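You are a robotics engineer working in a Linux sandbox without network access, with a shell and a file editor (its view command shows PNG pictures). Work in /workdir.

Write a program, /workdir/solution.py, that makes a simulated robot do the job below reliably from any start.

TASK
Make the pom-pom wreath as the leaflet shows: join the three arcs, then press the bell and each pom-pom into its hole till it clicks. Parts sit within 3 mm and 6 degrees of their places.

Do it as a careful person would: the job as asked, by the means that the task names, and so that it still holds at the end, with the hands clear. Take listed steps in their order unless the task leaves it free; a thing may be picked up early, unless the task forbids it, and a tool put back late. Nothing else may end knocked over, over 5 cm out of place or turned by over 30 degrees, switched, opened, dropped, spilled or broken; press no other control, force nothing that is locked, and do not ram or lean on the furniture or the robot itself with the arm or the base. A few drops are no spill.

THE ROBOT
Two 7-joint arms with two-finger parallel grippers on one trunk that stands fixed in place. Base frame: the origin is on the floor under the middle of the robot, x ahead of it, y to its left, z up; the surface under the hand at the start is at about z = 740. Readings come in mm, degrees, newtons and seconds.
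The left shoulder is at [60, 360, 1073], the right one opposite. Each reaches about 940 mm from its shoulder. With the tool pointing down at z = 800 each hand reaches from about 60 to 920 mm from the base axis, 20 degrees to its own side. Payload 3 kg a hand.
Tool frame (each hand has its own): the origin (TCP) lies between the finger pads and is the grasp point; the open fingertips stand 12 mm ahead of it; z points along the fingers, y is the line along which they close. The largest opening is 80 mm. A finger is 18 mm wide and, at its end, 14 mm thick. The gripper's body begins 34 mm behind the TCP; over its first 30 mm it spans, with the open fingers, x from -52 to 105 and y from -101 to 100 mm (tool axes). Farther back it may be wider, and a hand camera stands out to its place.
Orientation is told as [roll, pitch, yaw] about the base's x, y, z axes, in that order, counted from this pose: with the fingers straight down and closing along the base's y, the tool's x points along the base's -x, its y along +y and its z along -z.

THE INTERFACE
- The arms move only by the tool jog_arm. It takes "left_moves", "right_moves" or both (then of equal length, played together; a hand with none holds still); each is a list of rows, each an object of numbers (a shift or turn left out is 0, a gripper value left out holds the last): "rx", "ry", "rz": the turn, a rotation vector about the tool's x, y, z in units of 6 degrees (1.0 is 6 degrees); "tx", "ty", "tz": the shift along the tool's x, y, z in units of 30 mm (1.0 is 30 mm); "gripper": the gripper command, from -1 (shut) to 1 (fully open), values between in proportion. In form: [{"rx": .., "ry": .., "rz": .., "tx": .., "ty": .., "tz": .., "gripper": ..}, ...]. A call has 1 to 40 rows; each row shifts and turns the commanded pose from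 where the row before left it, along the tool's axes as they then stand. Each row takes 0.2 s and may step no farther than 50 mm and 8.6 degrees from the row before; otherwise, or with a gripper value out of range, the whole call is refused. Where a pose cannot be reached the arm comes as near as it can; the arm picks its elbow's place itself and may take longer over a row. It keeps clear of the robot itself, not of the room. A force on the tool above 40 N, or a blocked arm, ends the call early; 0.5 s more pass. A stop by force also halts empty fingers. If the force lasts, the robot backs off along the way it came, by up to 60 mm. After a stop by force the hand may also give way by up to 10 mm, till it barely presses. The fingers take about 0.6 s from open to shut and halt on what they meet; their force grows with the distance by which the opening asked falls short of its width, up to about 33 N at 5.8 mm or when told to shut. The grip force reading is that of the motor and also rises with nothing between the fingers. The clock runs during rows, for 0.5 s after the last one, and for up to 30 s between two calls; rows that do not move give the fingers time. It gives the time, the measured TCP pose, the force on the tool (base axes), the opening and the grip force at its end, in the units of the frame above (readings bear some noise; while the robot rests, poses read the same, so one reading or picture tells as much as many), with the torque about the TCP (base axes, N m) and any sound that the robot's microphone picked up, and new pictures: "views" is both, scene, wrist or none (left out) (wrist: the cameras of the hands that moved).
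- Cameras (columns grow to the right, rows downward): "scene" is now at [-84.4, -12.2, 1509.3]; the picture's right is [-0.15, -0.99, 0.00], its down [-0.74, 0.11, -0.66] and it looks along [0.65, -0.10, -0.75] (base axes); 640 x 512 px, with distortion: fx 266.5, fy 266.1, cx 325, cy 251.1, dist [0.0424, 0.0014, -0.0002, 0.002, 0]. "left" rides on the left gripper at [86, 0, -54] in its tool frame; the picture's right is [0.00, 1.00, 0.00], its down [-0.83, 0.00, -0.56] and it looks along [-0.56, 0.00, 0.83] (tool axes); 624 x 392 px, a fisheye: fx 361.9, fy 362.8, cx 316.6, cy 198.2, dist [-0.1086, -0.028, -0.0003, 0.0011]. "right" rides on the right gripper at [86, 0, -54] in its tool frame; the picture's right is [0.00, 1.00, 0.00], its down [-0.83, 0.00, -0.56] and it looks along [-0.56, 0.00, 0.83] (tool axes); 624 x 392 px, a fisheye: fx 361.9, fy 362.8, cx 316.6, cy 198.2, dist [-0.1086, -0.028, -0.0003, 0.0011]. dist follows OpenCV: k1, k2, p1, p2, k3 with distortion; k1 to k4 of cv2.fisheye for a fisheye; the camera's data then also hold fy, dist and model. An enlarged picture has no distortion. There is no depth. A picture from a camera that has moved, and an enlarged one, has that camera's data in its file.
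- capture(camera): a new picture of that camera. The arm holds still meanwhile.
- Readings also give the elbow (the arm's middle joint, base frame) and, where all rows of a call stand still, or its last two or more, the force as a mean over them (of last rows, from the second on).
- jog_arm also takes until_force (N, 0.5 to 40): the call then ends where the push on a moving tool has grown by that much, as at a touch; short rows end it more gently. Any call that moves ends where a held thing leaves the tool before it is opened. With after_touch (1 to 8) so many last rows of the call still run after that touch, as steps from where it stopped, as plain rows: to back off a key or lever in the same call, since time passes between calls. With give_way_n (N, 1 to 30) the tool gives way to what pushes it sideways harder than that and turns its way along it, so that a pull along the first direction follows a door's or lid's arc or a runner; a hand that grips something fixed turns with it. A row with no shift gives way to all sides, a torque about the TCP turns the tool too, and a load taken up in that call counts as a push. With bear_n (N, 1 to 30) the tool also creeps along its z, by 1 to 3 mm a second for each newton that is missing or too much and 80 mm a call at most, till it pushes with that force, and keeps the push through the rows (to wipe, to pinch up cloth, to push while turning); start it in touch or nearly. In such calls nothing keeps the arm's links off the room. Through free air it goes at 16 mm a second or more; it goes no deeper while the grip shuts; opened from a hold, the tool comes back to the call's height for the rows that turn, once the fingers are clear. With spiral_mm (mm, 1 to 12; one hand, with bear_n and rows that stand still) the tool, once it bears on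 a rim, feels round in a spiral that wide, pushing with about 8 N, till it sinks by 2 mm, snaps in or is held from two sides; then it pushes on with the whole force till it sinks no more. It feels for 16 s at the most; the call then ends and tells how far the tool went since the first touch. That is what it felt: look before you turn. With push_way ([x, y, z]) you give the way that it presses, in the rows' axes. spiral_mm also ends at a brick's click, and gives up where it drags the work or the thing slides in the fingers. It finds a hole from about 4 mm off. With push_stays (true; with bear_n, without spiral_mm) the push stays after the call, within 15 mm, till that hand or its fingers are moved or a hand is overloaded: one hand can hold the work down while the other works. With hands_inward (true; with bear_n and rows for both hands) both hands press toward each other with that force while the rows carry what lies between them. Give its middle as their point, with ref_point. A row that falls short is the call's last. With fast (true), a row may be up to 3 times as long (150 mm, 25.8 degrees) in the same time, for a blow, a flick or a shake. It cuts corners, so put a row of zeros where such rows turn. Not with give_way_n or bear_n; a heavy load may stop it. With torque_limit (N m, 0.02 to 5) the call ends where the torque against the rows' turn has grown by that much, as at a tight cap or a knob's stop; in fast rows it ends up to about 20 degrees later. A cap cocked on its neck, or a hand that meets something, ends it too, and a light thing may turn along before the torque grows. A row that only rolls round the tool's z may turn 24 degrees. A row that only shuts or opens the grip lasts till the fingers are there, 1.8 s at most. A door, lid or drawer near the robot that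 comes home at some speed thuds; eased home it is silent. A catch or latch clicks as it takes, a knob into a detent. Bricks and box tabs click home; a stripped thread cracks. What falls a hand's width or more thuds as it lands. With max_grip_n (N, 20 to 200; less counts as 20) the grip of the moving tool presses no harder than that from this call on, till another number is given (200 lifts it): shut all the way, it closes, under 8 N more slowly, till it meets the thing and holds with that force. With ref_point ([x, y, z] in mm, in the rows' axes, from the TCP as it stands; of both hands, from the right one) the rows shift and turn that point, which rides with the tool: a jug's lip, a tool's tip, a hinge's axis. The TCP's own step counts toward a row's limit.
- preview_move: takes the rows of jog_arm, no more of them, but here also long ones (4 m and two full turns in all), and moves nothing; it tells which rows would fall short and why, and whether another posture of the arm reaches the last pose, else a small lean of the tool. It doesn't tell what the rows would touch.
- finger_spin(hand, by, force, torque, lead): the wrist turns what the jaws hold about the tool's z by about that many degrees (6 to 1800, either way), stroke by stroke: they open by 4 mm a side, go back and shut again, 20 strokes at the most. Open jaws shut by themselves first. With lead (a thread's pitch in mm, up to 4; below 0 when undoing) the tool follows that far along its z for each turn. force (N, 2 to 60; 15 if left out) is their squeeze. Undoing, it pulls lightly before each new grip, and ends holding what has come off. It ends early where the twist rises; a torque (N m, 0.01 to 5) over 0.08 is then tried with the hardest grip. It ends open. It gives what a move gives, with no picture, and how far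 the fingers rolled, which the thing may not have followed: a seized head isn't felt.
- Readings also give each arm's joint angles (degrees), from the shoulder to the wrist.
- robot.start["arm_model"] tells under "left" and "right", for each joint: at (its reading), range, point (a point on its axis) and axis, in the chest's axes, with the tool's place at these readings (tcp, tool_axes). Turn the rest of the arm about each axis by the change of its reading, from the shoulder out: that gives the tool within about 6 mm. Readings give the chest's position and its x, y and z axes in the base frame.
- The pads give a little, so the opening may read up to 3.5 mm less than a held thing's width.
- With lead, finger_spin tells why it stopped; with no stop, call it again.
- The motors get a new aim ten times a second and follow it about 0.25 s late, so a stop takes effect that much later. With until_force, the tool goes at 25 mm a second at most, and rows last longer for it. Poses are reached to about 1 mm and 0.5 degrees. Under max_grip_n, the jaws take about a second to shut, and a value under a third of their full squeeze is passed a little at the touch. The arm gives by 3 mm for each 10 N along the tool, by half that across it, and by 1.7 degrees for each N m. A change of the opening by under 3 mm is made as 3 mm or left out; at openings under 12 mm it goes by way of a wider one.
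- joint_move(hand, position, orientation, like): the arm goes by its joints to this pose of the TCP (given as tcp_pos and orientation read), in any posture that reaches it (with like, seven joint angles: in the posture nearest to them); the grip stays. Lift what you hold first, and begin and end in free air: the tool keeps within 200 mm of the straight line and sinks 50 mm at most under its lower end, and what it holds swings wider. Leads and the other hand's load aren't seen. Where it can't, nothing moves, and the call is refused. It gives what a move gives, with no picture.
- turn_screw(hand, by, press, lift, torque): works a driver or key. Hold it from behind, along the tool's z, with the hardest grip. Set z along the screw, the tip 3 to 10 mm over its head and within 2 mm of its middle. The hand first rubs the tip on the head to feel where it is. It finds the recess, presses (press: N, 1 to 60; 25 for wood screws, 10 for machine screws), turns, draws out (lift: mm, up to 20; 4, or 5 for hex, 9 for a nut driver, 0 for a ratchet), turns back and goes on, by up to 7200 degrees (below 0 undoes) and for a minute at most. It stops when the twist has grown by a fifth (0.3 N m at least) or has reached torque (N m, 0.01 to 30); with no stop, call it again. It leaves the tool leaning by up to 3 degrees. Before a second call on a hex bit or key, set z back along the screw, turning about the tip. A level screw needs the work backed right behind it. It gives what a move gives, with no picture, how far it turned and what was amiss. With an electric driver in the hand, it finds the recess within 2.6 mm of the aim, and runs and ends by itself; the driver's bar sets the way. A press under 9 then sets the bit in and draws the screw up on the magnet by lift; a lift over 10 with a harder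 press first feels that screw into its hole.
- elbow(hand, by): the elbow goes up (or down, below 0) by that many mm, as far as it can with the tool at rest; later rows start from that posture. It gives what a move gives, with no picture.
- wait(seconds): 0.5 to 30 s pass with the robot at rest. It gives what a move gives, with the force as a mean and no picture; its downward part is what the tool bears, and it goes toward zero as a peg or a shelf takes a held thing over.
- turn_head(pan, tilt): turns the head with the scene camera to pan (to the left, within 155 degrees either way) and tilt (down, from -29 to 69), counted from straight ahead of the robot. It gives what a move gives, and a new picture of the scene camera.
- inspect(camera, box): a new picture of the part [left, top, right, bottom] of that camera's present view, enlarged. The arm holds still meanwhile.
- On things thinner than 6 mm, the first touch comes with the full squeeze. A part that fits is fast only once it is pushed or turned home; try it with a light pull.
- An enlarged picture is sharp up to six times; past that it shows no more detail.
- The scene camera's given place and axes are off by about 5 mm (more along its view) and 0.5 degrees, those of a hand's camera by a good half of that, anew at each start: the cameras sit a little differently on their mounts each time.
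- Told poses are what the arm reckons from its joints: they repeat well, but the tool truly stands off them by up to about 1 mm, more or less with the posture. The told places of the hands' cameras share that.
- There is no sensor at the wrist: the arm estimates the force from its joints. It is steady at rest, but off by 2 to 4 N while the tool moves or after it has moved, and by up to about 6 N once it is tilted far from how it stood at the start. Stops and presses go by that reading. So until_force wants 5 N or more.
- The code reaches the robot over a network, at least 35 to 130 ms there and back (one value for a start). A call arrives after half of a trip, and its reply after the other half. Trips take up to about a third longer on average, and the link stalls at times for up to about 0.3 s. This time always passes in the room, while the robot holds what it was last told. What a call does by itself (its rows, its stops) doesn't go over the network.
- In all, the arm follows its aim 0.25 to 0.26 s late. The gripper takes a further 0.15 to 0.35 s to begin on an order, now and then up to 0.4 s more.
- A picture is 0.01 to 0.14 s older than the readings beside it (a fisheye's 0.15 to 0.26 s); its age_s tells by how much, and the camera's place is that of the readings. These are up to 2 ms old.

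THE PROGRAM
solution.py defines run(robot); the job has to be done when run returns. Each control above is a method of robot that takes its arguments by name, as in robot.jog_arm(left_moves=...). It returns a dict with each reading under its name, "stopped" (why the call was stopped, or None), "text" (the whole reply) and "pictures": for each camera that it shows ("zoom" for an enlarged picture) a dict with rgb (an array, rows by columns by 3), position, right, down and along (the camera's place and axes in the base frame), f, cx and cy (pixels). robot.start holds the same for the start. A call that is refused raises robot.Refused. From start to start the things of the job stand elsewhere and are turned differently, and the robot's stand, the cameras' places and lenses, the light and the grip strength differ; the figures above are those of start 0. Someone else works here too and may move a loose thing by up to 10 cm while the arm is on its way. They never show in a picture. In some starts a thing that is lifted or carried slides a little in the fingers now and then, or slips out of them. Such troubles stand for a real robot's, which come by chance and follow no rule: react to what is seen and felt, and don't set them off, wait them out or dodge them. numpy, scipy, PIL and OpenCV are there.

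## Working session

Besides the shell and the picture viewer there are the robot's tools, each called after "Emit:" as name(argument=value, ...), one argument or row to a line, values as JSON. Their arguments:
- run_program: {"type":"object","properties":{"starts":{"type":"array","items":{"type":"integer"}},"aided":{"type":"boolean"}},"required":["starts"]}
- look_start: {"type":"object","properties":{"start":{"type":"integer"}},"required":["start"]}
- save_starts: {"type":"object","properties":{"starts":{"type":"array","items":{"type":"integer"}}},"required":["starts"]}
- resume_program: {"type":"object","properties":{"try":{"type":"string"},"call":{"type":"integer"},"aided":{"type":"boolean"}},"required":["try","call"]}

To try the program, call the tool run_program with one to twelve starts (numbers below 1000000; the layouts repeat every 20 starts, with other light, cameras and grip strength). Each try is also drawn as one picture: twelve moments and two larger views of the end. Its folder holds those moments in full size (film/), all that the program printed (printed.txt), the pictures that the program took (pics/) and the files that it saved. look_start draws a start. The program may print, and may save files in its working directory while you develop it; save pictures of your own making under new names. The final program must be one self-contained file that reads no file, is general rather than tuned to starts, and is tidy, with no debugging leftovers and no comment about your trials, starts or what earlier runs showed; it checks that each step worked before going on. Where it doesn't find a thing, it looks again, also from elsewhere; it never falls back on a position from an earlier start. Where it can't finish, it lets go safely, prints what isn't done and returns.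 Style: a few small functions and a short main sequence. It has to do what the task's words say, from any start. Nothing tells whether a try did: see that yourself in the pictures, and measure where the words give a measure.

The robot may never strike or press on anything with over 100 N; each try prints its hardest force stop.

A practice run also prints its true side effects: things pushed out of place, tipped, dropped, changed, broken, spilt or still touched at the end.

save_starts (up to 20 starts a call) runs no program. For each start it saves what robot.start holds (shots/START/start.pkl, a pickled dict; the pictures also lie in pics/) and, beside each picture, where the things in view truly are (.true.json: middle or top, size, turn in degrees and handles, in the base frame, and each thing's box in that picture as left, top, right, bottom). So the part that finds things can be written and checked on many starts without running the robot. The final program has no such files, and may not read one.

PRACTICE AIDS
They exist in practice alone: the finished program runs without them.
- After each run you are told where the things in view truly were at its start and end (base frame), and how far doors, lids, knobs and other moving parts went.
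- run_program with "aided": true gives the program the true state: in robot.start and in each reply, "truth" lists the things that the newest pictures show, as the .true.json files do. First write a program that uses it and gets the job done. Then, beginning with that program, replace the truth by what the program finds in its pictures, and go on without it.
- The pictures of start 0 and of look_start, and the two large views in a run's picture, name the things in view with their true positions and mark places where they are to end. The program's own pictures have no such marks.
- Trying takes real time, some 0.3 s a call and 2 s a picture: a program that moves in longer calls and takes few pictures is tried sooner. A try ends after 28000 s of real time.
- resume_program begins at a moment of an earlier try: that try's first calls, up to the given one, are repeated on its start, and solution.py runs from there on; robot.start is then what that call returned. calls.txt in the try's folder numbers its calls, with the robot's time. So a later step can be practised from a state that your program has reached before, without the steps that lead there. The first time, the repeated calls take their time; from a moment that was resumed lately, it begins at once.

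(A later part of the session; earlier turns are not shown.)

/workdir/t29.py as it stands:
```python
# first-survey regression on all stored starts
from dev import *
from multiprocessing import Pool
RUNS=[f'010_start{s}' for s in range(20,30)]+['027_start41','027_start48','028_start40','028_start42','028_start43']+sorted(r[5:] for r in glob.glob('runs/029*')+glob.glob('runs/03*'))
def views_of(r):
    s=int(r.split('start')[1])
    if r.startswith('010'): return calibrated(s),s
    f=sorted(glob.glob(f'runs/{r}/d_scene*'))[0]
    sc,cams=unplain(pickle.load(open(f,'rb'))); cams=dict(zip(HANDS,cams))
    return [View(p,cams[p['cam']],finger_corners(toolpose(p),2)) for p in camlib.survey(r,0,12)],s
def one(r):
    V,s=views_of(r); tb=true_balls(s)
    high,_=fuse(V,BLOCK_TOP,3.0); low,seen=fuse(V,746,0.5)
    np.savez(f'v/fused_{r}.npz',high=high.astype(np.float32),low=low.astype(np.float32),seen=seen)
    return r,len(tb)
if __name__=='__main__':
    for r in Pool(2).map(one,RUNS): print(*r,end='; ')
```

Emit:
run_program(
  starts=[116,117,118,119,120,121,122,123,124,125,126,127],
)

```text
start 116: the program ran to its end; ended at 492 s after 157 calls; force stops 0; side effects: none; picture: runs/046_start116/film.png
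truly, at the start (base frame, mm): hanger arc middle [734.0, -61.0, 746.0], turned -77.0 degrees; wreath arc middle [628.0, 68.0, 746.0], turned 0.0 degrees; wreath arc middle [634.0, -226.0, 746.0], turned -178.0 degrees; big white pom-pom middle [658.0, 33.0, 757.0], turned 143.0 degrees; wreath bell middle [740.0, -298.0, 754.0], turned 85.0 degrees; big white pom-pom middle [625.0, -95.0, 757.0], turned 14.0 degrees; big green pom-pom middle [512.0, -414.0, 760.0], turned 25.0 degrees; big white pom-pom middle [506.0, -234.0, 760.0], turned -55.0 degrees; big red pom-pom middle [669.0, 303.0, 763.0], turned 25.0 degrees; big white pom-pom middle [712.0, 332.0, 760.0], turned 179.0 degrees; big green pom-pom middle [529.0, -61.0, 760.0], turned 76.0 degrees; big white pom-pom middle [591.0, -285.0, 760.0], turned -98.0 degrees; big red pom-pom middle [585.0, -499.0, 760.0], turned 39.0 degrees; big white pom-pom middle [697.0, -463.0, 760.0], turned 5.0 degrees; big green pom-pom middle [594.0, 20.0, 760.0], turned 77.0 degrees; pom-pom block middle [714.0, 187.0, 751.0], turned -91.0 degrees
truly, at the end (base frame, mm): hanger arc middle [626.0, 23.0, 754.0], turned -77.0 degrees; wreath arc middle [628.0, 70.0, 746.0], turned 1.0 degrees; wreath arc middle [634.0, -226.0, 746.0], turned -178.0 degrees; big white pom-pom middle [558.0, 262.0, 760.0], turned 26.0 degrees; wreath bell middle [740.0, -298.0, 754.0], turned 85.0 degrees; big white pom-pom middle [610.0, -106.0, 757.0], turned 6.0 degrees; big green pom-pom middle [512.0, -414.0, 760.0], turned 25.0 degrees; big white pom-pom middle [506.0, -234.0, 760.0], turned -55.0 degrees; big red pom-pom middle [669.0, 303.0, 763.0], turned 25.0 degrees; big white pom-pom middle [712.0, 332.0, 760.0], turned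 179.0 degrees; big green pom-pom middle [529.0, -61.0, 760.0], turned 76.0 degrees; big white pom-pom middle [591.0, -285.0, 760.0], turned -98.0 degrees; big red pom-pom middle [585.0, -499.0, 760.0], turned 39.0 degrees; big white pom-pom middle [697.0, -463.0, 760.0], turned 5.0 degrees; big green pom-pom middle [590.0, 21.0, 760.0], turned 167.0 degrees; mitten arm middle [435.0, 570.0, 784.0], turned -90.0 degrees
Setback: the arm was stopped: stopped in row 5 (right hand): the held thing left the tool; the commanded pose is now the measured one.
Setback: not all three arcs are in sight.
Setback: not all three arcs are in sight.
Setback: not all three arcs are in sight.
Setback: not all three arcs are in sight.
Setback: not all three arcs are in sight.
Setback: not all three arcs are in sight.
Setback: not all three arcs are in sight.
Setback: not all three arcs are in sight.
Setback: not all three arcs are in sight.
Not done: the arcs are not all joined; hole 0 lacks its bell; hole 4 lacks its red pom-pom; hole 8 lacks its red pom-pom; hole 2 lacks its green pom-pom; hole 6 lacks its green pom-pom; hole 10 lacks its green pom-pom; hole 1 lacks its white pom-pom; hole 3 lacks its white pom-pom; hole 5 lacks its white pom-pom; hole 7 lacks its white pom-pom; hole 9 lacks its white pom-pom; hole 11 lacks its white pom-pom.

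start 117: the program ran to its end; ended at 1049 s after 565 calls; force stops 0; side effects: none; picture: runs/046_start117/film.png
truly, at the start (base frame, mm): hanger arc middle [737.0, -3.0, 746.0], turned -76.0 degrees; wreath arc middle [461.0, -63.0, 746.0], turned -79.0 degrees; wreath arc middle [634.0, -176.0, 746.0], turned -178.0 degrees; big white pom-pom middle [714.0, 385.0, 760.0], turned -89.0 degrees; wreath bell middle [777.0, -366.0, 760.0], turned 30.0 degrees; big white pom-pom middle [618.0, 356.0, 760.0], turned -68.0 degrees; big green pom-pom middle [793.0, -211.0, 760.0], turned -53.0 degrees; big white pom-pom middle [483.0, -366.0, 760.0], turned 114.0 degrees; big red pom-pom middle [658.0, 32.0, 757.0], turned -117.0 degrees; big white pom-pom middle [656.0, 139.0, 760.0], turned 53.0 degrees; big green pom-pom middle [605.0, 9.0, 760.0], turned -21.0 degrees; big white pom-pom middle [511.0, -256.0, 760.0], turned -154.0 degrees; big red pom-pom middle [768.0, -266.0, 760.0], turned 66.0 degrees; big white pom-pom middle [593.0, -437.0, 760.0], turned 141.0 degrees; big green pom-pom middle [727.0, 115.0, 760.0], turned -47.0 degrees; pom-pom block middle [569.0, 289.0, 751.0], turned -124.0 degrees
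truly, at the end (base frame, mm): hanger arc middle [434.0, 123.0, 746.0], turned 2.0 degrees; wreath arc middle [377.0, 8.0, 746.0], turned 121.0 degrees; wreath arc middle [497.0, 11.0, 746.0], turned -119.0 degrees; big white pom-pom middle [521.0, 23.0, 768.0], turned 150.0 degrees; wreath bell middle [457.0, 130.0, 765.0], turned -44.0 degrees; big white pom-pom middle [497.0, 109.0, 768.0], turned 144.0 degrees; big green pom-pom middle [521.0, 69.0, 768.0], turned -87.0 degrees; big white pom-pom middle [412.0, 129.0, 768.0], turned -165.0 degrees; big red pom-pom middle [351.0, 20.0, 768.0], turned 152.0 degrees; big white pom-pom middle [461.0, -40.0, 768.0], turned 14.0 degrees; big green pom-pom middle [372.0, 105.0, 768.0], turned -134.0 degrees; big white pom-pom middle [350.0, 65.0, 768.0], turned -118.0 degrees; big red pom-pom middle [500.0, -16.0, 768.0], turned -149.0 degrees; big white pom-pom middle [376.0, -20.0, 768.0], turned -45.0 degrees; big green pom-pom middle [415.0, -41.0, 768.0], turned 151.0 degrees; turned post middle [633.0, -527.0, 825.0], turned -90.0 degrees
Setback: the arm was stopped: stopped in row 8 (left hand): the force on the tool changed by as much as was asked; the commanded pose now lies on the row's line, as far along as the tool got.
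Setback: the arm was stopped: stopped in row 4 (left hand): the held thing left the tool; the commanded pose is now the measured one.
Setback: no loose white pom-pom is in sight.
The wreath is made.

start 118: the program ran to its end; ended at 891 s after 492 calls; force stops 0; side effects: none; picture: runs/046_start118/film.png
truly, at the start (base frame, mm): hanger arc middle [688.0, 38.0, 746.0], turned -78.0 degrees; wreath arc middle [566.0, 166.0, 746.0], turned 2.0 degrees; wreath arc middle [584.0, -126.0, 746.0], turned -178.0 degrees; big white pom-pom middle [461.0, 228.0, 760.0], turned 33.0 degrees; wreath bell middle [472.0, -226.0, 758.0], turned 80.0 degrees; big white pom-pom middle [537.0, 169.0, 772.0], turned 93.0 degrees; big green pom-pom middle [445.0, -343.0, 760.0], turned 51.0 degrees; big white pom-pom middle [731.0, -298.0, 760.0], turned 91.0 degrees; big red pom-pom middle [555.0, 89.0, 760.0], turned -101.0 degrees; big white pom-pom middle [689.0, 356.0, 760.0], turned -73.0 degrees; big green pom-pom middle [597.0, 118.0, 757.0], turned 178.0 degrees; big white pom-pom middle [540.0, -153.0, 772.0], turned -144.0 degrees; big red pom-pom middle [639.0, -174.0, 760.0], turned 159.0 degrees; big white pom-pom middle [633.0, -358.0, 760.0], turned 104.0 degrees; big green pom-pom middle [653.0, 194.0, 760.0], turned -6.0 degrees; pom-pom block middle [559.0, 363.0, 751.0], turned -116.0 degrees
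truly, at the end (base frame, mm): hanger arc middle [481.0, 37.0, 746.0], turned -60.0 degrees; wreath arc middle [352.0, 34.0, 746.0], turned 59.0 degrees; wreath arc middle [412.0, -71.0, 746.0], turned 180.0 degrees; big white pom-pom middle [475.0, 60.0, 768.0], turned 134.0 degrees; wreath bell middle [498.0, 20.0, 766.0], turned -137.0 degrees; big white pom-pom middle [435.0, -87.0, 768.0], turned 29.0 degrees; big green pom-pom middle [327.0, -24.0, 768.0], turned -65.0 degrees; big white pom-pom middle [350.0, -63.0, 768.0], turned -46.0 degrees; big red pom-pom middle [350.0, 61.0, 768.0], turned 59.0 degrees; big white pom-pom middle [327.0, 22.0, 768.0], turned 77.0 degrees; big green pom-pom middle [436.0, 83.0, 768.0], turned -120.0 degrees; big white pom-pom middle [391.0, 84.0, 768.0], turned -168.0 degrees; big red pom-pom middle [389.0, -86.0, 768.0], turned -1.0 degrees; big white pom-pom middle [498.0, -25.0, 768.0], turned -92.0 degrees; big green pom-pom middle [474.0, -64.0, 768.0], turned -141.0 degrees; turned post middle [583.0, -477.0, 825.0], turned -90.0 degrees
The wreath is made.

start 119: the program ran to its end; ended at 927 s after 498 calls; force stops 0; side effects: none; picture: runs/046_start119/film.png
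truly, at the start (base frame, mm): hanger arc middle [710.0, -102.0, 746.0], turned -76.0 degrees; wreath arc middle [535.0, 13.0, 746.0], turned -72.0 degrees; wreath arc middle [634.0, -276.0, 746.0], turned -178.0 degrees; big white pom-pom middle [794.0, -16.0, 757.0], turned -79.0 degrees; wreath bell middle [617.0, -520.0, 758.0], turned 20.0 degrees; big white pom-pom middle [716.0, 51.0, 760.0], turned 140.0 degrees; big green pom-pom middle [511.0, -440.0, 760.0], turned 50.0 degrees; big white pom-pom middle [493.0, -374.0, 760.0], turned 106.0 degrees; big red pom-pom middle [519.0, 129.0, 760.0], turned 179.0 degrees; big white pom-pom middle [703.0, 127.0, 761.0], turned -134.0 degrees; big green pom-pom middle [493.0, -98.0, 760.0], turned -33.0 degrees; big white pom-pom middle [665.0, -341.0, 760.0], turned -65.0 degrees; big red pom-pom middle [795.0, -495.0, 760.0], turned 60.0 degrees; big white pom-pom middle [788.0, -424.0, 760.0], turned -156.0 degrees; big green pom-pom middle [835.0, 200.0, 759.0], turned -41.0 degrees; pom-pom block middle [645.0, -420.0, 751.0], turned -90.0 degrees
truly, at the end (base frame, mm): hanger arc middle [371.0, 20.0, 746.0], turned 59.0 degrees; wreath arc middle [438.0, -90.0, 746.0], turned 179.0 degrees; wreath arc middle [499.0, 14.0, 746.0], turned -61.0 degrees; big white pom-pom middle [418.0, 65.0, 768.0], turned -63.0 degrees; wreath bell middle [378.0, 43.0, 765.0], turned -167.0 degrees; big white pom-pom middle [375.0, -81.0, 768.0], turned 131.0 degrees; big green pom-pom middle [500.0, -84.0, 768.0], turned -150.0 degrees; big white pom-pom middle [354.0, 4.0, 768.0], turned -95.0 degrees; big red pom-pom middle [414.0, -105.0, 768.0], turned 149.0 degrees; big white pom-pom middle [501.0, 41.0,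 768.0], turned 149.0 degrees; big green pom-pom middle [353.0, -41.0, 768.0], turned 118.0 degrees; big white pom-pom middle [523.0, -44.0, 768.0], turned -32.0 degrees; big red pom-pom middle [524.0, 1.0, 768.0], turned -76.0 degrees; big white pom-pom middle [460.0, -106.0, 768.0], turned -179.0 degrees; big green pom-pom middle [462.0, 64.0, 769.0], turned 176.0 degrees; mitten arm middle [435.0, 520.0, 784.0], turned -90.0 degrees
Setback: the arm was stopped: stopped in row 10 (right hand): the held thing left the tool; the commanded pose is now the measured one.
Setback: the green pom-pom is not where it was seen.
The wreath is made.

start 120: the program ran to its end; ended at 1015 s after 533 calls; force stops 0; side effects: none; picture: runs/046_start120/film.png
truly, at the start (base frame, mm): hanger arc middle [728.0, -17.0, 746.0], turned -73.0 degrees; wreath arc middle [468.0, -3.0, 746.0], turned 3.0 degrees; wreath arc middle [648.0, -185.0, 746.0], turned -179.0 degrees; big white pom-pom middle [539.0, 131.0, 760.0], turned -111.0 degrees; wreath bell middle [669.0, -192.0, 770.0], turned 21.0 degrees; big white pom-pom middle [743.0, 109.0, 760.0], turned 103.0 degrees; big green pom-pom middle [809.0, -313.0, 760.0], turned -179.0 degrees; big white pom-pom middle [767.0, -227.0, 760.0], turned -42.0 degrees; big red pom-pom middle [815.0, 50.0, 757.0], turned -101.0 degrees; big white pom-pom middle [887.0, 324.0, 757.0], turned 143.0 degrees; big green pom-pom middle [665.0, -14.0, 760.0], turned -37.0 degrees; big white pom-pom middle [566.0, -433.0, 760.0], turned -121.0 degrees; big red pom-pom middle [682.0, -241.0, 757.0], turned 106.0 degrees; big white pom-pom middle [798.0, -401.0, 760.0], turned -160.0 degrees; big green pom-pom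 middle [634.0, -80.0, 760.0], turned -160.0 degrees; pom-pom block middle [656.0, -329.0, 751.0], turned -91.0 degrees
truly, at the end (base frame, mm): hanger arc middle [433.0, -139.0, 746.0], turned 179.0 degrees; wreath arc middle [495.0, -27.0, 746.0], turned -61.0 degrees; wreath arc middle [375.0, -25.0, 746.0], turned 59.0 degrees; big white pom-pom middle [456.0, -146.0, 768.0], turned -167.0 degrees; wreath bell middle [410.0, -145.0, 766.0], turned 147.0 degrees; big white pom-pom middle [519.0, -85.0, 768.0], turned 72.0 degrees; big green pom-pom middle [349.0, -82.0, 768.0], turned 100.0 degrees; big white pom-pom middle [351.0, -37.0, 769.0], turned 90.0 degrees; big red pom-pom middle [374.0, 3.0, 768.0], turned -91.0 degrees; big white pom-pom middle [371.0, -122.0, 768.0], turned -60.0 degrees; big green pom-pom middle [459.0, 24.0, 768.0], turned -17.0 degrees; big white pom-pom middle [414.0, 24.0, 768.0], turned 119.0 degrees; big red pom-pom middle [521.0, -39.0, 768.0], turned -64.0 degrees; big white pom-pom middle [498.0, 1.0, 768.0], turned -47.0 degrees; big green pom-pom middle [496.0, -124.0, 768.0], turned -138.0 degrees; turned post middle [633.0, -527.0, 825.0], turned -90.0 degrees
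Setback: the white pom-pom is not where it was seen.
Setback: the arm was stopped: stopped in row 3 (right hand): the held thing left the tool; the commanded pose is now the measured one.
The wreath is made.

start 121: the program ran to its end; ended at 893 s after 475 calls; force stops 0; side effects: none; picture: runs/046_start121/film.png
truly, at the start (base frame, mm): hanger arc middle [676.0, -109.0, 746.0], turned -75.0 degrees; wreath arc middle [531.0, 29.0, 746.0], turned 21.0 degrees; wreath arc middle [600.0, -281.0, 746.0], turned 175.0 degrees; big white pom-pom middle [620.0, 111.0, 760.0], turned 162.0 degrees; wreath bell middle [628.0, -533.0, 758.0], turned 123.0 degrees; big white pom-pom middle [425.0, -45.0, 760.0], turned 72.0 degrees; big green pom-pom middle [538.0, -556.0, 760.0], turned -151.0 degrees; big white pom-pom middle [436.0, -292.0, 760.0], turned -159.0 degrees; big red pom-pom middle [749.0, -45.0, 757.0], turned 64.0 degrees; big white pom-pom middle [626.0, -33.0, 772.0], turned 103.0 degrees; big green pom-pom middle [350.0, 96.0, 757.0], turned 76.0 degrees; big white pom-pom middle [752.0, -479.0, 760.0], turned -17.0 degrees; big red pom-pom middle [721.0, -402.0, 760.0], turned 13.0 degrees; big white pom-pom middle [649.0, -296.0, 772.0], turned 21.0 degrees; big green pom-pom middle [556.0, -145.0, 760.0], turned -118.0 degrees; pom-pom block middle [513.0, 174.0, 751.0], turned -71.0 degrees
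truly, at the end (base frame, mm): hanger arc middle [413.0, -164.0, 746.0], turned 180.0 degrees; wreath arc middle [473.0, -51.0, 746.0], turned -60.0 degrees; wreath arc middle [353.0, -50.0, 746.0], turned 59.0 degrees; big white pom-pom middle [328.0, -62.0, 768.0], turned 88.0 degrees; wreath bell middle [390.0, -170.0, 766.0], turned -18.0 degrees; big white pom-pom middle [435.0, -171.0, 768.0], turned 16.0 degrees; big green pom-pom middle [328.0, -107.0, 768.0], turned -90.0 degrees; big white pom-pom middle [499.0, -109.0, 768.0], turned -107.0 degrees; big red pom-pom middle [352.0, -23.0, 768.0], turned 88.0 degrees; big white pom-pom middle [476.0, -23.0, 768.0], turned -33.0 degrees; big green pom-pom middle [437.0, 0.0, 768.0], turned 180.0 degrees; big white pom-pom middle [391.0, 0.0, 768.0], turned -165.0 degrees; big red pom-pom middle [499.0, -63.0, 768.0], turned -76.0 degrees; big white pom-pom middle [351.0, -148.0, 768.0], turned -1.0 degrees; big green pom-pom middle [475.0, -148.0, 768.0], turned -139.0 degrees; tall fir tree middle [490.0, 520.0, 798.0], turned -90.0 degrees
The wreath is made.

start 122: the program ran to its end; ended at 925 s after 490 calls; force stops 0; side effects: none; picture: runs/046_start122/film.png
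truly, at the start (base frame, mm): hanger arc middle [671.0, -9.0, 746.0], turned 1.0 degrees; wreath arc middle [599.0, 152.0, 746.0], turned -4.0 degrees; wreath arc middle [584.0, -126.0, 746.0], turned -178.0 degrees; big white pom-pom middle [370.0, 274.0, 757.0], turned -161.0 degrees; wreath bell middle [725.0, -345.0, 758.0], turned 148.0 degrees; big white pom-pom middle [519.0, -17.0, 757.0], turned 108.0 degrees; big green pom-pom middle [563.0, -384.0, 760.0], turned 165.0 degrees; big white pom-pom middle [668.0, -185.0, 761.0], turned 140.0 degrees; big red pom-pom middle [722.0, 189.0, 760.0], turned 34.0 degrees; big white pom-pom middle [621.0, 174.0, 772.0], turned -3.0 degrees; big green pom-pom middle [573.0, 57.0, 757.0], turned 14.0 degrees; big white pom-pom middle [733.0, -280.0, 760.0], turned 36.0 degrees; big red pom-pom middle [453.0, -157.0, 760.0], turned 171.0 degrees; big white pom-pom middle [598.0, -183.0, 757.0], turned 115.0 degrees; big green pom-pom middle [546.0, 425.0, 760.0], turned -23.0 degrees; pom-pom block middle [492.0, 299.0, 751.0], turned -95.0 degrees
truly, at the end (base frame, mm): hanger arc middle [483.0, 38.0, 746.0], turned -60.0 degrees; wreath arc middle [355.0, 34.0, 746.0], turned 60.0 degrees; wreath arc middle [415.0, -71.0, 746.0], turned 180.0 degrees; big white pom-pom middle [353.0, -64.0, 768.0], turned -180.0 degrees; wreath bell middle [501.0, 22.0, 766.0], turned -80.0 degrees; big white pom-pom middle [392.0, 84.0, 768.0], turned 60.0 degrees; big green pom-pom middle [330.0, -24.0, 768.0], turned -79.0 degrees; big white pom-pom middle [438.0, -87.0, 768.0], turned 180.0 degrees; big red pom-pom middle [393.0, -86.0, 768.0], turned 149.0 degrees; big white pom-pom middle [330.0, 23.0, 768.0],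 turned 58.0 degrees; big green pom-pom middle [438.0, 84.0, 768.0], turned 60.0 degrees; big white pom-pom middle [501.0, -24.0, 768.0], turned -121.0 degrees; big red pom-pom middle [353.0, 61.0, 768.0], turned -138.0 degrees; big white pom-pom middle [478.0, 61.0, 768.0], turned -33.0 degrees; big green pom-pom middle [477.0, -63.0, 768.0], turned 31.0 degrees; turned post middle [583.0, -477.0, 825.0], turned -90.0 degrees
Setback: the green pom-pom is not where it was seen.
The wreath is made.

start 123: the program ran to its end; ended at 859 s after 453 calls; force stops 0; side effects: none; picture: runs/046_start123/film.png
truly, at the start (base frame, mm): hanger arc middle [672.0, -16.0, 746.0], turned -50.0 degrees; wreath arc middle [413.0, -30.0, 746.0], turned -19.0 degrees; wreath arc middle [584.0, -226.0, 746.0], turned -178.0 degrees; big white pom-pom middle [465.0, 94.0, 760.0], turned -149.0 degrees; wreath bell middle [709.0, -316.0, 763.0], turned 31.0 degrees; big white pom-pom middle [595.0, -109.0, 760.0], turned -125.0 degrees; big green pom-pom middle [706.0, -274.0, 760.0], turned -80.0 degrees; big white pom-pom middle [745.0, -238.0, 760.0], turned -159.0 degrees; big red pom-pom middle [730.0, 275.0, 760.0], turned -7.0 degrees; big white pom-pom middle [766.0, 184.0, 760.0], turned -100.0 degrees; big green pom-pom middle [561.0, 360.0, 760.0], turned -81.0 degrees; big white pom-pom middle [721.0, -426.0, 760.0], turned 10.0 degrees; big red pom-pom middle [439.0, -306.0, 760.0], turned -123.0 degrees; big white pom-pom middle [560.0, -259.0, 772.0], turned -28.0 degrees; big green pom-pom middle [375.0, -136.0, 757.0], turned 70.0 degrees; little fir figure middle [525.0, -673.0, 788.0], turned -90.0 degrees
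truly, at the end (base frame, mm): hanger arc middle [416.0, -183.0, 746.0], turned 179.0 degrees; wreath arc middle [477.0, -70.0, 746.0], turned -61.0 degrees; wreath arc middle [358.0, -69.0, 746.0], turned 59.0 degrees; big white pom-pom middle [439.0, -190.0, 768.0], turned -165.0 degrees; wreath bell middle [394.0, -189.0, 766.0], turned -122.0 degrees; big white pom-pom middle [481.0, -43.0, 769.0], turned -45.0 degrees; big green pom-pom middle [441.0, -19.0, 768.0], turned 178.0 degrees; big white pom-pom middle [333.0, -81.0, 768.0], turned 108.0 degrees; big red pom-pom middle [356.0, -41.0, 768.0], turned 44.0 degrees; big white pom-pom middle [355.0, -166.0, 768.0], turned 123.0 degrees; big green pom-pom middle [479.0, -167.0, 768.0], turned -151.0 degrees; big white pom-pom middle [396.0, -20.0, 768.0], turned -166.0 degrees; big red pom-pom middle [502.0, -83.0, 768.0], turned -76.0 degrees; big white pom-pom middle [502.0, -129.0, 768.0], turned -116.0 degrees; big green pom-pom middle [332.0, -126.0, 768.0], turned 163.0 degrees; tall fir tree middle [490.0, 570.0, 798.0], turned -90.0 degrees
Setback: the white pom-pom is not where it was seen.
The wreath is made.

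start 124: the program ran to its end; ended at 902 s after 477 calls; force stops 0; side effects: none; picture: runs/046_start124/film.png
truly, at the start (base frame, mm): hanger arc middle [656.0, -89.0, 746.0], turned -55.0 degrees; wreath arc middle [510.0, -7.0, 746.0], turned 22.0 degrees; wreath arc middle [669.0, -281.0, 746.0], turned 176.0 degrees; big white pom-pom middle [450.0, -35.0, 772.0], turned 115.0 degrees; wreath bell middle [594.0, -314.0, 758.0], turned -40.0 degrees; big white pom-pom middle [538.0, -44.0, 760.0], turned 17.0 degrees; big green pom-pom middle [489.0, -533.0, 760.0], turned 153.0 degrees; big white pom-pom middle [724.0, -508.0, 760.0], turned 77.0 degrees; big red pom-pom middle [573.0, 289.0, 757.0], turned 74.0 degrees; big white pom-pom middle [588.0, 24.0, 772.0], turned -79.0 degrees; big green pom-pom middle [599.0, 316.0, 760.0], turned 69.0 degrees; big white pom-pom middle [655.0, -531.0, 760.0], turned 8.0 degrees; big red pom-pom middle [766.0, -411.0, 760.0], turned -96.0 degrees; big white pom-pom middle [463.0, -396.0, 760.0], turned 179.0 degrees; big green pom-pom middle [673.0, -160.0, 772.0], turned -149.0 degrees; turned post middle [583.0, -627.0, 825.0], turned -90.0 degrees
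truly, at the end (base frame, mm): hanger arc middle [344.0, 1.0, 746.0], turned 60.0 degrees; wreath arc middle [412.0, -108.0, 746.0], turned -180.0 degrees; wreath arc middle [472.0, -4.0, 746.0], turned -60.0 degrees; big white pom-pom middle [328.0, -15.0, 768.0], turned -92.0 degrees; wreath bell middle [351.0, 24.0, 766.0], turned -120.0 degrees; big white pom-pom middle [435.0, -124.0, 768.0], turned -150.0 degrees; big green pom-pom middle [475.0, -101.0, 768.0], turned -137.0 degrees; big white pom-pom middle [475.0, 24.0, 769.0], turned -48.0 degrees; big red pom-pom middle [389.0, -124.0, 768.0], turned -151.0 degrees; big white pom-pom middle [497.0, -62.0, 768.0], turned 87.0 degrees; big green pom-pom middle [327.0, -61.0, 768.0], turned 88.0 degrees; big white pom-pom middle [390.0, 46.0, 768.0], turned -155.0 degrees; big red pom-pom middle [498.0, -15.0, 769.0], turned -60.0 degrees; big white pom-pom middle [350.0, -101.0, 768.0], turned -46.0 degrees; big green pom-pom middle [435.0, 47.0, 768.0], turned 13.0 degrees; tall fir tree middle [490.0, 520.0, 798.0], turned -90.0 degrees
The wreath is made.

start 125: the program ran to its end; ended at 957 s after 516 calls; force stops 0; side effects: none; picture: runs/046_start125/film.png
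truly, at the start (base frame, mm): hanger arc middle [666.0, -111.0, 746.0], turned -74.0 degrees; wreath arc middle [553.0, 12.0, 746.0], turned 3.0 degrees; wreath arc middle [571.0, -285.0, 746.0], turned -173.0 degrees; big white pom-pom middle [761.0, 78.0, 757.0], turned 123.0 degrees; wreath bell middle [703.0, -426.0, 760.0], turned -22.0 degrees; big white pom-pom middle [551.0, -76.0, 757.0], turned 44.0 degrees; big green pom-pom middle [740.0, -480.0, 760.0], turned -11.0 degrees; big white pom-pom middle [446.0, -365.0, 760.0], turned -142.0 degrees; big red pom-pom middle [541.0, 261.0, 760.0], turned 157.0 degrees; big white pom-pom middle [666.0, 257.0, 760.0], turned 28.0 degrees; big green pom-pom middle [469.0, 66.0, 760.0], turned -168.0 degrees; big white pom-pom middle [632.0, -569.0, 757.0], turned 37.0 degrees; big red pom-pom middle [544.0, -551.0, 760.0], turned -144.0 degrees; big white pom-pom middle [744.0, -323.0, 760.0], turned -42.0 degrees; big green pom-pom middle [750.0, 31.0, 760.0], turned -141.0 degrees; pom-pom block middle [595.0, -420.0, 751.0], turned -90.0 degrees
truly, at the end (base frame, mm): hanger arc middle [346.0, -65.0, 746.0], turned 61.0 degrees; wreath arc middle [474.0, -67.0, 746.0], turned -59.0 degrees; wreath arc middle [416.0, -172.0, 746.0], turned -179.0 degrees; big white pom-pom middle [390.0, -18.0, 768.0], turned 158.0 degrees; wreath bell middle [351.0, -42.0, 765.0], turned -119.0 degrees; big white pom-pom middle [329.0, -81.0, 768.0], turned -60.0 degrees; big green pom-pom middle [436.0, -17.0, 769.0], turned -13.0 degrees; big white pom-pom middle [354.0, -166.0, 768.0], turned -51.0 degrees; big red pom-pom middle [393.0, -188.0, 768.0], turned 166.0 degrees; big white pom-pom middle [439.0,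 -187.0, 768.0], turned 16.0 degrees; big green pom-pom middle [330.0, -127.0, 768.0], turned -78.0 degrees; big white pom-pom middle [476.0, -38.0, 768.0], turned 122.0 degrees; big red pom-pom middle [499.0, -78.0, 768.0], turned -58.0 degrees; big white pom-pom middle [501.0, -123.0, 768.0], turned -111.0 degrees; big green pom-pom middle [478.0, -163.0, 768.0], turned 87.0 degrees; tall fir tree middle [490.0, 520.0, 798.0], turned -90.0 degrees
Setback: the arc caught on the joint.
The wreath is made.

start 126: the program ran to its end; ended at 1018 s after 534 calls; force stops 0; side effects: none; picture: runs/046_start126/film.png
truly, at the start (base frame, mm): hanger arc middle [637.0, -77.0, 746.0], turned -164.0 degrees; wreath arc middle [622.0, 76.0, 746.0], turned 0.0 degrees; wreath arc middle [584.0, -226.0, 746.0], turned -178.0 degrees; big white pom-pom middle [442.0, 277.0, 760.0], turned 136.0 degrees; wreath bell middle [663.0, -292.0, 754.0], turned 44.0 degrees; big white pom-pom middle [746.0, 115.0, 760.0], turned -77.0 degrees; big green pom-pom middle [460.0, -241.0, 760.0], turned -134.0 degrees; big white pom-pom middle [467.0, -361.0, 760.0], turned 176.0 degrees; big red pom-pom middle [523.0, 318.0, 760.0], turned -171.0 degrees; big white pom-pom middle [759.0, 240.0, 760.0], turned 144.0 degrees; big green pom-pom middle [680.0, 53.0, 772.0], turned 109.0 degrees; big white pom-pom middle [657.0, -484.0, 760.0], turned -173.0 degrees; big red pom-pom middle [738.0, -271.0, 760.0], turned 107.0 degrees; big white pom-pom middle [734.0, -459.0, 760.0], turned 156.0 degrees; big green pom-pom middle [469.0, -101.0, 760.0], turned 27.0 degrees; pom-pom block middle [595.0, 210.0, 751.0], turned -90.0 degrees
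truly, at the end (base frame, mm): hanger arc middle [479.0, 2.0, 746.0], turned -55.0 degrees; wreath arc middle [351.0, -13.0, 746.0], turned 64.0 degrees; wreath arc middle [420.0, -112.0, 746.0], turned -175.0 degrees; big white pom-pom middle [471.0, 24.0, 768.0], turned 140.0 degrees; wreath bell middle [497.0, -13.0, 765.0], turned -56.0 degrees; big white pom-pom middle [500.0, -59.0, 768.0], turned 74.0 degrees; big green pom-pom middle [430.0, 44.0, 768.0], turned -11.0 degrees; big white pom-pom middle [384.0, 40.0, 768.0], turned -162.0 degrees; big red pom-pom middle [347.0, 14.0, 768.0], turned 43.0 degrees; big white pom-pom middle [357.0, -110.0, 768.0], turned 139.0 degrees; big green pom-pom middle [330.0, -72.0, 768.0], turned 96.0 degrees; big white pom-pom middle [443.0, -126.0, 768.0], turned -174.0 degrees; big red pom-pom middle [397.0, -129.0, 768.0], turned 80.0 degrees; big white pom-pom middle [327.0, -27.0, 768.0], turned -99.0 degrees; big green pom-pom middle [481.0, -100.0, 768.0], turned -144.0 degrees; tall fir tree middle [490.0, 570.0, 798.0], turned -90.0 degrees
Setback: the arm was stopped: stopped in row 8 (left hand): the force on the tool changed by as much as was asked; the commanded pose now lies on the row's line, as far along as the tool got.
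Setback: the arm was stopped: stopped in row 4 (right hand): the held thing left the tool; the commanded pose is now the measured one.
The wreath is made.

start 127: the program ran to its end; ended at 1066 s after 535 calls; force stops 0; side effects: none; picture: runs/046_start127/film.png
truly, at the start (base frame, mm): hanger arc middle [692.0, 148.0, 746.0], turned -74.0 degrees; wreath arc middle [511.0, 142.0, 746.0], turned 74.0 degrees; wreath arc middle [583.0, -27.0, 746.0], turned -179.0 degrees; big white pom-pom middle [645.0, 337.0, 760.0], turned 44.0 degrees; wreath bell middle [741.0, -239.0, 758.0], turned 141.0 degrees; big white pom-pom middle [739.0, 173.0, 757.0], turned 29.0 degrees; big green pom-pom middle [566.0, -278.0, 760.0], turned 61.0 degrees; big white pom-pom middle [605.0, -78.0, 764.0], turned -88.0 degrees; big red pom-pom middle [590.0, 507.0, 760.0], turned -30.0 degrees; big white pom-pom middle [694.0, 258.0, 760.0], turned 154.0 degrees; big green pom-pom middle [619.0, 193.0, 763.0], turned -23.0 degrees; big white pom-pom middle [444.0, -196.0, 760.0], turned -4.0 degrees; big red pom-pom middle [485.0, -283.0, 760.0], turned 161.0 degrees; big white pom-pom middle [744.0, -81.0, 760.0], turned 94.0 degrees; big green pom-pom middle [457.0, 467.0, 760.0], turned -6.0 degrees; turned post middle [583.0, -377.0, 825.0], turned -90.0 degrees
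truly, at the end (base frame, mm): hanger arc middle [346.0, 57.0, 746.0], turned 61.0 degrees; wreath arc middle [474.0, 54.0, 746.0], turned -59.0 degrees; wreath arc middle [415.0, -51.0, 746.0], turned -179.0 degrees; big white pom-pom middle [500.0, -3.0, 768.0], turned 95.0 degrees; wreath bell middle [351.0, 80.0, 766.0], turned -136.0 degrees; big white pom-pom middle [438.0, -66.0, 768.0], turned -27.0 degrees; big green pom-pom middle [436.0, 104.0, 768.0], turned 1.0 degrees; big white pom-pom middle [391.0, 103.0, 768.0], turned 68.0 degrees; big red pom-pom middle [499.0, 43.0, 768.0], turned 96.0 degrees; big white pom-pom middle [353.0, -44.0, 768.0], turned 144.0 degrees; big green pom-pom middle [330.0, -6.0, 768.0], turned -27.0 degrees; big white pom-pom middle [329.0, 40.0, 768.0], turned -121.0 degrees; big red pom-pom middle [393.0, -67.0, 768.0], turned -16.0 degrees; big white pom-pom middle [476.0, 82.0, 768.0], turned -31.0 degrees; big green pom-pom middle [477.0, -42.0, 768.0], turned 43.0 degrees; turned post middle [583.0, -377.0, 825.0], turned -90.0 degrees
Setback: the arm was stopped: stopped in row 5 (left hand): the held thing left the tool; the commanded pose is now the measured one.
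Setback: the arm was stopped: stopped in row 33 (right hand): the held thing left the tool; the commanded pose is now the measured one.
Setback: the arm was stopped: stopped in row 8 (left hand): the force on the tool changed by as much as was asked; the commanded pose now lies on the row's line, as far along as the tool got.
The wreath is made.
```

View /workdir/runs/046_start116/film.png

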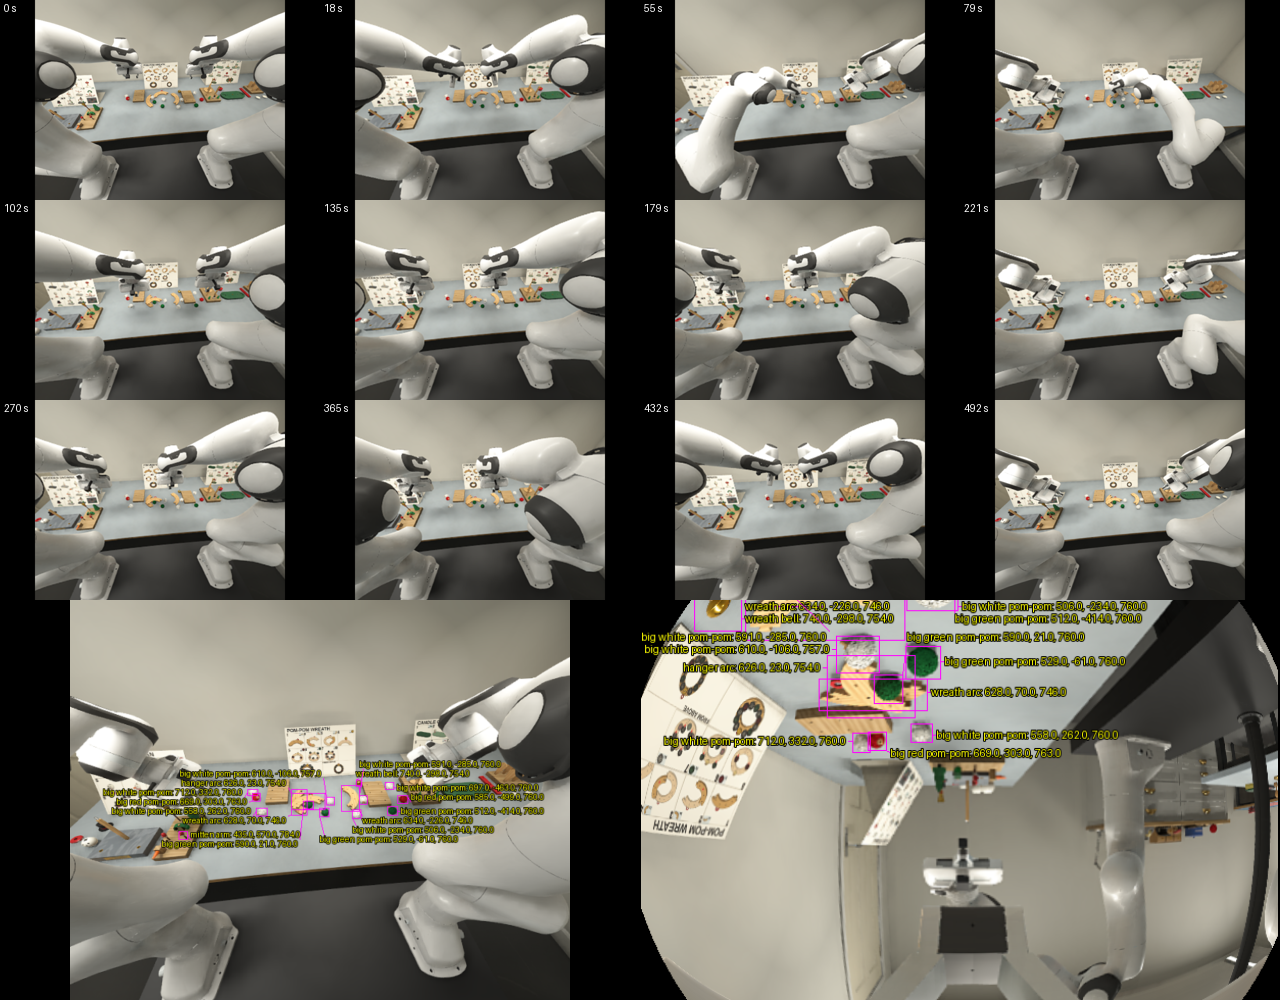

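```bash
cd /workdir; ls runs/046_start116/ ; ls runs/046_start116/pics | wc -l; ls runs/046_start116/pics | sed -n '1,80p' | tr '\n' ' '; sed -n 28,50p runs/046_start116/calls.txt | tr '\n' ';'; cat dev.py | head -60
```

```text
calls.txt
film
film.png
pics
printed.txt
solution.py
250
000_left.json 000_left.png 000_right.json 000_right.png 000_scene.json 000_scene.png 002_left.json 002_left.png 002_right.json 002_right.png 005_left.json 005_left.png 005_right.json 005_right.png 007_left.json 007_left.png 007_right.json 007_right.png 010_left.json 010_left.png 010_right.json 010_right.png 013_left.json 013_left.png 013_right.json 013_right.png 015_left.json 015_left.png 015_right.json 015_right.png 020_left.json 020_left.png 035_right.json 035_right.png 047_left.json 047_left.png 047_right.json 047_right.png 050_left.json 050_left.png 050_right.json 050_right.png 052_left.json 052_left.png 052_right.json 052_right.png 055_left.json 055_left.png 055_right.json 055_right.png 057_left.json 057_left.png 057_right.json 057_right.png 060_left.json 060_left.png 060_right.json 060_right.png 065_left.json 065_left.png 065_right.json 065_right.png 067_left.json 067_left.png 067_right.json 067_right.png 069_left.json 069_left.png 069_right.json 069_right.png 072_left.json 072_left.png 072_right.json 072_right.png 074_left.json 074_left.png 074_right.json 074_right.png 077_left.json 077_left.png 28 75.2 s jog_arm;29 77.4 s jog_arm;30 79.2 s jog_arm;31 80.8 s jog_arm;32 82.4 s jog_arm;33 83.9 s jog_arm;34 86.7 s jog_arm;35 90.4 s jog_arm;36 91.4 s jog_arm;37 94.0 s jog_arm;38 95.8 s jog_arm;39 97.9 s jog_arm;40 98.9 s jog_arm;41 101.5 s jog_arm;42 103.3 s jog_arm;43 106.6 s jog_arm;44 107.6 s jog_arm;45 110.9 s jog_arm;46 112.0 s jog_arm;47 115.6 s jog_arm;48 135.4 s jog_arm;49 136.4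 s jog_arm;50 138.3 s jog_arm;# offline helpers
import glob, json, time, pickle, sys
import camlib
from camlib import truth
for _f in sorted(glob.glob('s[1-7]_*.py')): exec(compile(open(_f).read(),_f,'exec'))
def show(im,name='a',s=1):
    im=np.asarray(im)
    if im.dtype==bool: im=im*255
    im=np.clip(im,0,255).astype(np.uint8)
    if s!=1: im=cv2.resize(im,None,fx=s,fy=s,interpolation=cv2.INTER_AREA)
    cv2.imwrite(f'v/{name}.png',im[...,::-1] if im.ndim==3 else im)
MOUNT=np.array([[0,1,0],[-0.8275,0,-0.5615],[-0.5615,0,0.8275]])
def toolpose(p):
    A=np.array([p['right'],p['down'],p['along']]); R=A.T@MOUNT
    return Pose(p['position']-R@np.array([86,0,-54.]),R)
def finger_corners(pose,width):
    out=[]
    for s in (1,-1):
        for (y0,y1),(z0,z1) in (((0,15),(-6,13)),((0,28),(-36,-2))):
            out.append(pose.to_base(np.array([[x,s*(width/2+y),z] for x in (-13,13) for y in (y0-3,y1+3) for z in (z0,z1+3)])))
    return out
def load_survey(run,n=12):
    cams={h:Camera() for h in HANDS}
    return [View(p,cams[p['cam']],finger_corners(toolpose(p),2)) for p in camlib.survey(run)[:n]],cams
def true_balls(s):
    out=[]
    for t in truth(s):
        k=[k for k in RADIUS if k in t['name']]
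        if k and ('pom' in t['name'] or 'bell' in t['name']):
            tl=np.radians(t['tilt']); d=heading(t['yaw'])*np.sin(tl)-UP*np.cos(tl)
            out.append(Ball(k[0],np.array(t['centre'])-6*d,d))
    return out
def true_arcs(s):
    out=[]
    for t in truth(s):
        if 'arc' in t['name']:
            h='hanger' in t['name']; a=t['yaw']+90
            out.append(Arc(at_height(np.array(t['centre'])-(79.25 if h else 69.75)*heading(a),ARC_TOP),a,1,h))
    return out
def true_blocks(s):
    return [(np.array(t['centre']),t['yaw']) for t in truth(s) if 'block' in t['name']]
COL={'bell':(220,180,0),'red':(220,0,0),'green':(0,130,0),'white':(255,255,255)}
def px(p,k=0.5): return np.rint(np.stack([(600-p[...,1])*k,(1000-p[...,0])*k],-1)).astype(np.int32)
def plot(s,k=0.5):
    im=np.full((int(800*k),int(1200*k),3),150,np.uint8)
    for c,yaw in true_blocks(s):
        cv2.fillPoly(im,[px(c+np.array([60*a*heading(yaw)+92.5*b*heading(yaw+90) for a,b in((1,1),(1,-1),(-1,-1),(-1,1))]),k)],(160,120,60))
    for a in true_arcs(s):
        cv2.fillPoly(im,[px(a.outline(),k)],(230,190,130))
        if a.has_loop: cv2.fillPoly(im,[px(a.loop(),k)],(220,0,0))
    for b in true_balls(s):
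        cv2.circle(im,tuple(px(b.at,k).tolist()),int(b.radius*k),COL[b.kind],-1); cv2.line(im,tuple(px(b.at,k).tolist()),tuple(px(b.at+32*b.peg,k).tolist()),(0,0,0),2)
    cv2.putText(im,str(s),(5,20),0,.7,(0,0,0),2)
    return im
def calibrated(s):
    V,cams=load_survey(f'010_start{s}')
    for h,(a,b,c) in pickle.load(open(f'v/cal{s}.pkl','rb')).items(): cams[h].shift,cams[h].twist,cams[h].grey=a,b,c
    return V
def draw_scene(sc):
    H=sc.heights(); im=np.dstack([np.clip(60+(H-TABLE)*3,0,255),np.clip(60+(H-TABLE)*1.5,0,255),np.clip(60+(H-TABLE)*.7,0,255)]).astype(np.uint8)
```

```bash
cd /workdir && sed -n 60,120p dev.py; cat camlib.py | head -50; cat t32.py | head -50
```

```text
    H=sc.heights(); im=np.dstack([np.clip(60+(H-TABLE)*3,0,255),np.clip(60+(H-TABLE)*1.5,0,255),np.clip(60+(H-TABLE)*.7,0,255)]).astype(np.uint8)
    c=lambda p:tuple(np.rint(to_cells(p)[::-1]).astype(int).tolist())
    for b in sc.balls:
        cv2.circle(im,c(b.at),6,COL[b.kind],-1)
        if b.peg is not None: cv2.line(im,c(b.at),c(b.at+32*b.peg),(0,255,255) if b.peg_is_sure else (0,0,255),1)
    for a in sc.all_arcs():
        if a.has_loop: cv2.fillPoly(im,[np.rint(to_cells(a.loop())[:,::-1]).astype(np.int32)],(255,0,255))
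    return im[::-1,::-1]
def ball_tile(view,b,half=40,step=0.6):
    P,ax=facing(view,b.at,half,step); rgb,_=view.sample(P); im=np.ascontiguousarray(np.clip(rgb,0,255).astype(np.uint8)); n=len(im)//2; D=np.linalg.norm(b.at-view.at)
    cv2.circle(im,(n*16,n*16),int(b.radius/step*16),(0,0,255),1,cv2.LINE_AA,4)
    if b.peg is not None:
        m=b.peg*(b.radius+12)@ax.T; m=m[:2]*D/(D+m[2])/step
        cv2.circle(im,(int(n+m[1]),int(n+m[0])),3,(0,255,0) if b.peg_is_sure else (255,0,255),-1)
        cv2.putText(im,'%d z%.0f %d'%(np.degrees(np.arcsin(b.peg[2])),b.at[2],np.max(b.evidence)),(2,12),0,.42,(255,255,0),1)
    return im
def unplain(x):
    if isinstance(x,tuple) and x[0]=='View':
        v=View(x[1],unplain(x[2])); v.clear=x[3]; return v
    if isinstance(x,tuple):
        o=object.__new__(globals()[x[0]]); vars(o).update({k:unplain(v) for k,v in x[1].items()}); return o
    if isinstance(x,list): return [unplain(v) for v in x]
    if isinstance(x,dict): return {k:unplain(v) for k,v in x.items()}
    return x
def undump(run,name): return unplain(pickle.load(open(glob.glob(f'runs/{run}*/d_{name}*.pkl')[0],'rb')))
def fit_pic(view,frame,count,**k):
    im=np.ascontiguousarray(view.picture['rgb']*np.where(view.clear,1,.7)[...,None]).astype(np.uint8); H=ARC_FRAME_HOLES[:4*count]
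    f,shown=fit_frame(view,frame,count,**k)
    for p in view.project(frame.to_base(H)): cv2.circle(im,tuple(np.rint(p).astype(int).tolist()),2,(0,0,255),-1)
    for i,p in enumerate(view.project(f.to_base(H))): cv2.circle(im,tuple(np.rint(p).astype(int).tolist()),12,(0,255,0) if i in shown else (255,0,0),1)
    return im
np.set_printoptions(precision=2, suppress=True, linewidth=200)
def survey_of(run,first=0):
    sc,cams=undump(run,'scene'); cams=dict(zip(HANDS,cams))
    V=[View(p,cams[p['cam']],finger_corners(toolpose(p),2)) for p in camlib.survey(run)[first:first+12]]
    return V,sc
def layers_pic(V):
    high,_=fuse(V,BLOCK_TOP,3.0); low,seen=fuse(V,746,0.5)
    a=np.dstack([128+200*low[0],128+200*low[1],128+100*low[2]]); b=np.dstack([255*is_wood(*low[:2]),255*is_wood(*high[:2]),255*(low[1]>0.35)])
    return np.vstack([a[::-1,::-1],b[::-1,::-1]])
import numpy as np, cv2, json, glob
def load(f):
    c=json.load(open(f[:-4]+'.json')); c={k:(np.array(v,float) if isinstance(v,list) else v) for k,v in c.items()}
    c['rgb']=cv2.imread(f)[:,:,::-1].copy(); return c
def pic(run,i):
    return load(sorted(glob.glob(f'runs/{run:03d}_*/pics/{i:03d}_*.png'))[0])
def axes(c): return np.array([c['right'],c['down'],c['along']])
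def project(c,P):
    P=np.asarray(P,float); q=(P-c['position'])@axes(c).T
    x,y,z=q[...,0],q[...,1],q[...,2]; m=c.get('model'); k=c.get('dist')
    if m=='fisheye':
        r=np.hypot(x,y)+1e-9; t=np.arctan2(r,z); td=t*(1+k[0]*t**2+k[1]*t**4+k[2]*t**6+k[3]*t**8); a,b=x/r*td,y/r*td
    else:
        a,b=x/z,y/z
        if m=='radial':
            r2=a*a+b*b; s=1+k[0]*r2+k[1]*r2**2+k[4]*r2**3
            a,b=a*s+2*k[2]*a*b+k[3]*(r2+2*a*a),b*s+k[2]*(r2+2*b*b)+2*k[3]*a*b
    return np.stack([c['f']*a+c['cx'],c.get('fy',c['f'])*b+c['cy']],-1)
def rays(c,uv):
    uv=np.asarray(uv,float); sh=uv.shape[:-1]; K=np.array([[c['f'],0,c['cx']],[0,c.get('fy',c['f']),c['cy']],[0,0,1]]); u=uv.reshape(-1,1,2)
    m=c.get('model')
    n=cv2.fisheye.undistortPoints(u,K,np.array(c['dist'])) if m=='fisheye' else cv2.undistortPoints(u,K,np.array(c['dist']) if m else None)
    d=np.c_[n.reshape(-1,2),np.ones(len(n))]@axes(c); d/=np.linalg.norm(d,axis=1,keepdims=True)
    return d.reshape(*sh,3)
def onplane(c,uv,z):
    d=rays(c,uv); return c['position']+d*((z-c['position'][2])/d[...,2])[...,None]
def ortho(c,ctr,z,half,res):
    n=int(2*half/res); g=(np.arange(n)-(n-1)/2)*res
    X,Y=np.meshgrid(ctr[0]+g,ctr[1]-g); uv=project(c,np.stack([X,Y,X*0+z],-1)).astype(np.float32)
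    return cv2.remap(c['rgb'],uv[...,0],uv[...,1],cv2.INTER_LINEAR)
def survey(run,first=0,n=9999):
    d=glob.glob(f'runs/{run}*')[0]
    F=[f for f in sorted(glob.glob(d+'/pics/*.png')) if ('_left' in f or '_right' in f) and '/000_' not in f]
    return [dict(load(f),cam=f.split('_')[-1][:-4]) for f in F[first:first+n]]
def truth(s):
    seen={}
    for k in (s%20,):
        for c in ['scene','right','left']:
            for t in json.load(open(f'shots/{k}/pics/000_{c}.true.json'))['things']: seen[(t['name'],tuple(t['centre']))]=t
    return list(seen.values())
# survey regression: true/false candidates, sightings, reachability
from dev import *
import dev
from t29 import RUNS, views_of
from multiprocessing import Pool
def one(r):
    V,s=views_of(r); tb=true_balls(s); f=np.load(f'v/fused_{r}.npz')
    dev.fuse=lambda views,z,lim: (f['high'],None) if z==BLOCK_TOP else (f['low'],f['seen'])
    sc=Scene(); t0=time.process_time(); map_table(V,sc); t0=time.process_time()-t0; out=[]; how=''
    for i,b in enumerate(sc.balls):
        ok=min(level_distance(t.at,b.at) for t in tb if t.kind==b.kind)<18
        miss=[np.linalg.norm(np.cross(b.at-o,unit(p-o))) for o,p,w in b.sightings]
        if not ok or len(miss)<2 or max(miss)>4: out.append(f"  {'true ' if ok else 'FALSE'} {i} {b.kind} {b.at.round()} seen {len(miss)} ev {np.max(b.evidence):.0f} {b.peg_is_sure} {np.round(miss,1)}")
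        room=Room(sc,[b])
        if choose(room,peg_pinches(b)): how+='p'
        else:
            p=choose(room,ball_grips(b)); how+='X' if p is None else 'g' if room.margin(p.poses,hand_points(p.opening))>0 else 'n'
            if how[-1] in 'Xn': out.append(f'  {how[-1]} {b.kind} {b.at.round()}')
    lost=[(t.kind,t.at[:2].round()) for t in tb if min([99]+[level_distance(t.at,b.at) for b in sc.balls if b.kind==t.kind])>18]
    ae=[min([99]+[level_distance(t.outline(),a.outline()).max() for a in sc.arcs]) for t in true_arcs(s)]
    pickle.dump(sc,open(f'v/sc_{s}.pkl','wb'))
    return '\n'.join([f'{s} {t0:.0f}s sure {sum(b.peg_is_sure for b in sc.balls)} {how} arcs {np.round(ae)} loops {sum(a.has_loop for a in sc.arcs)} blocks {len(sc.blocks)} lost {lost}']+out)
for r in Pool(2).map(one,[r for r in RUNS if len(sys.argv)<2 or r[-2:] in sys.argv[1:]]): print(r)
```

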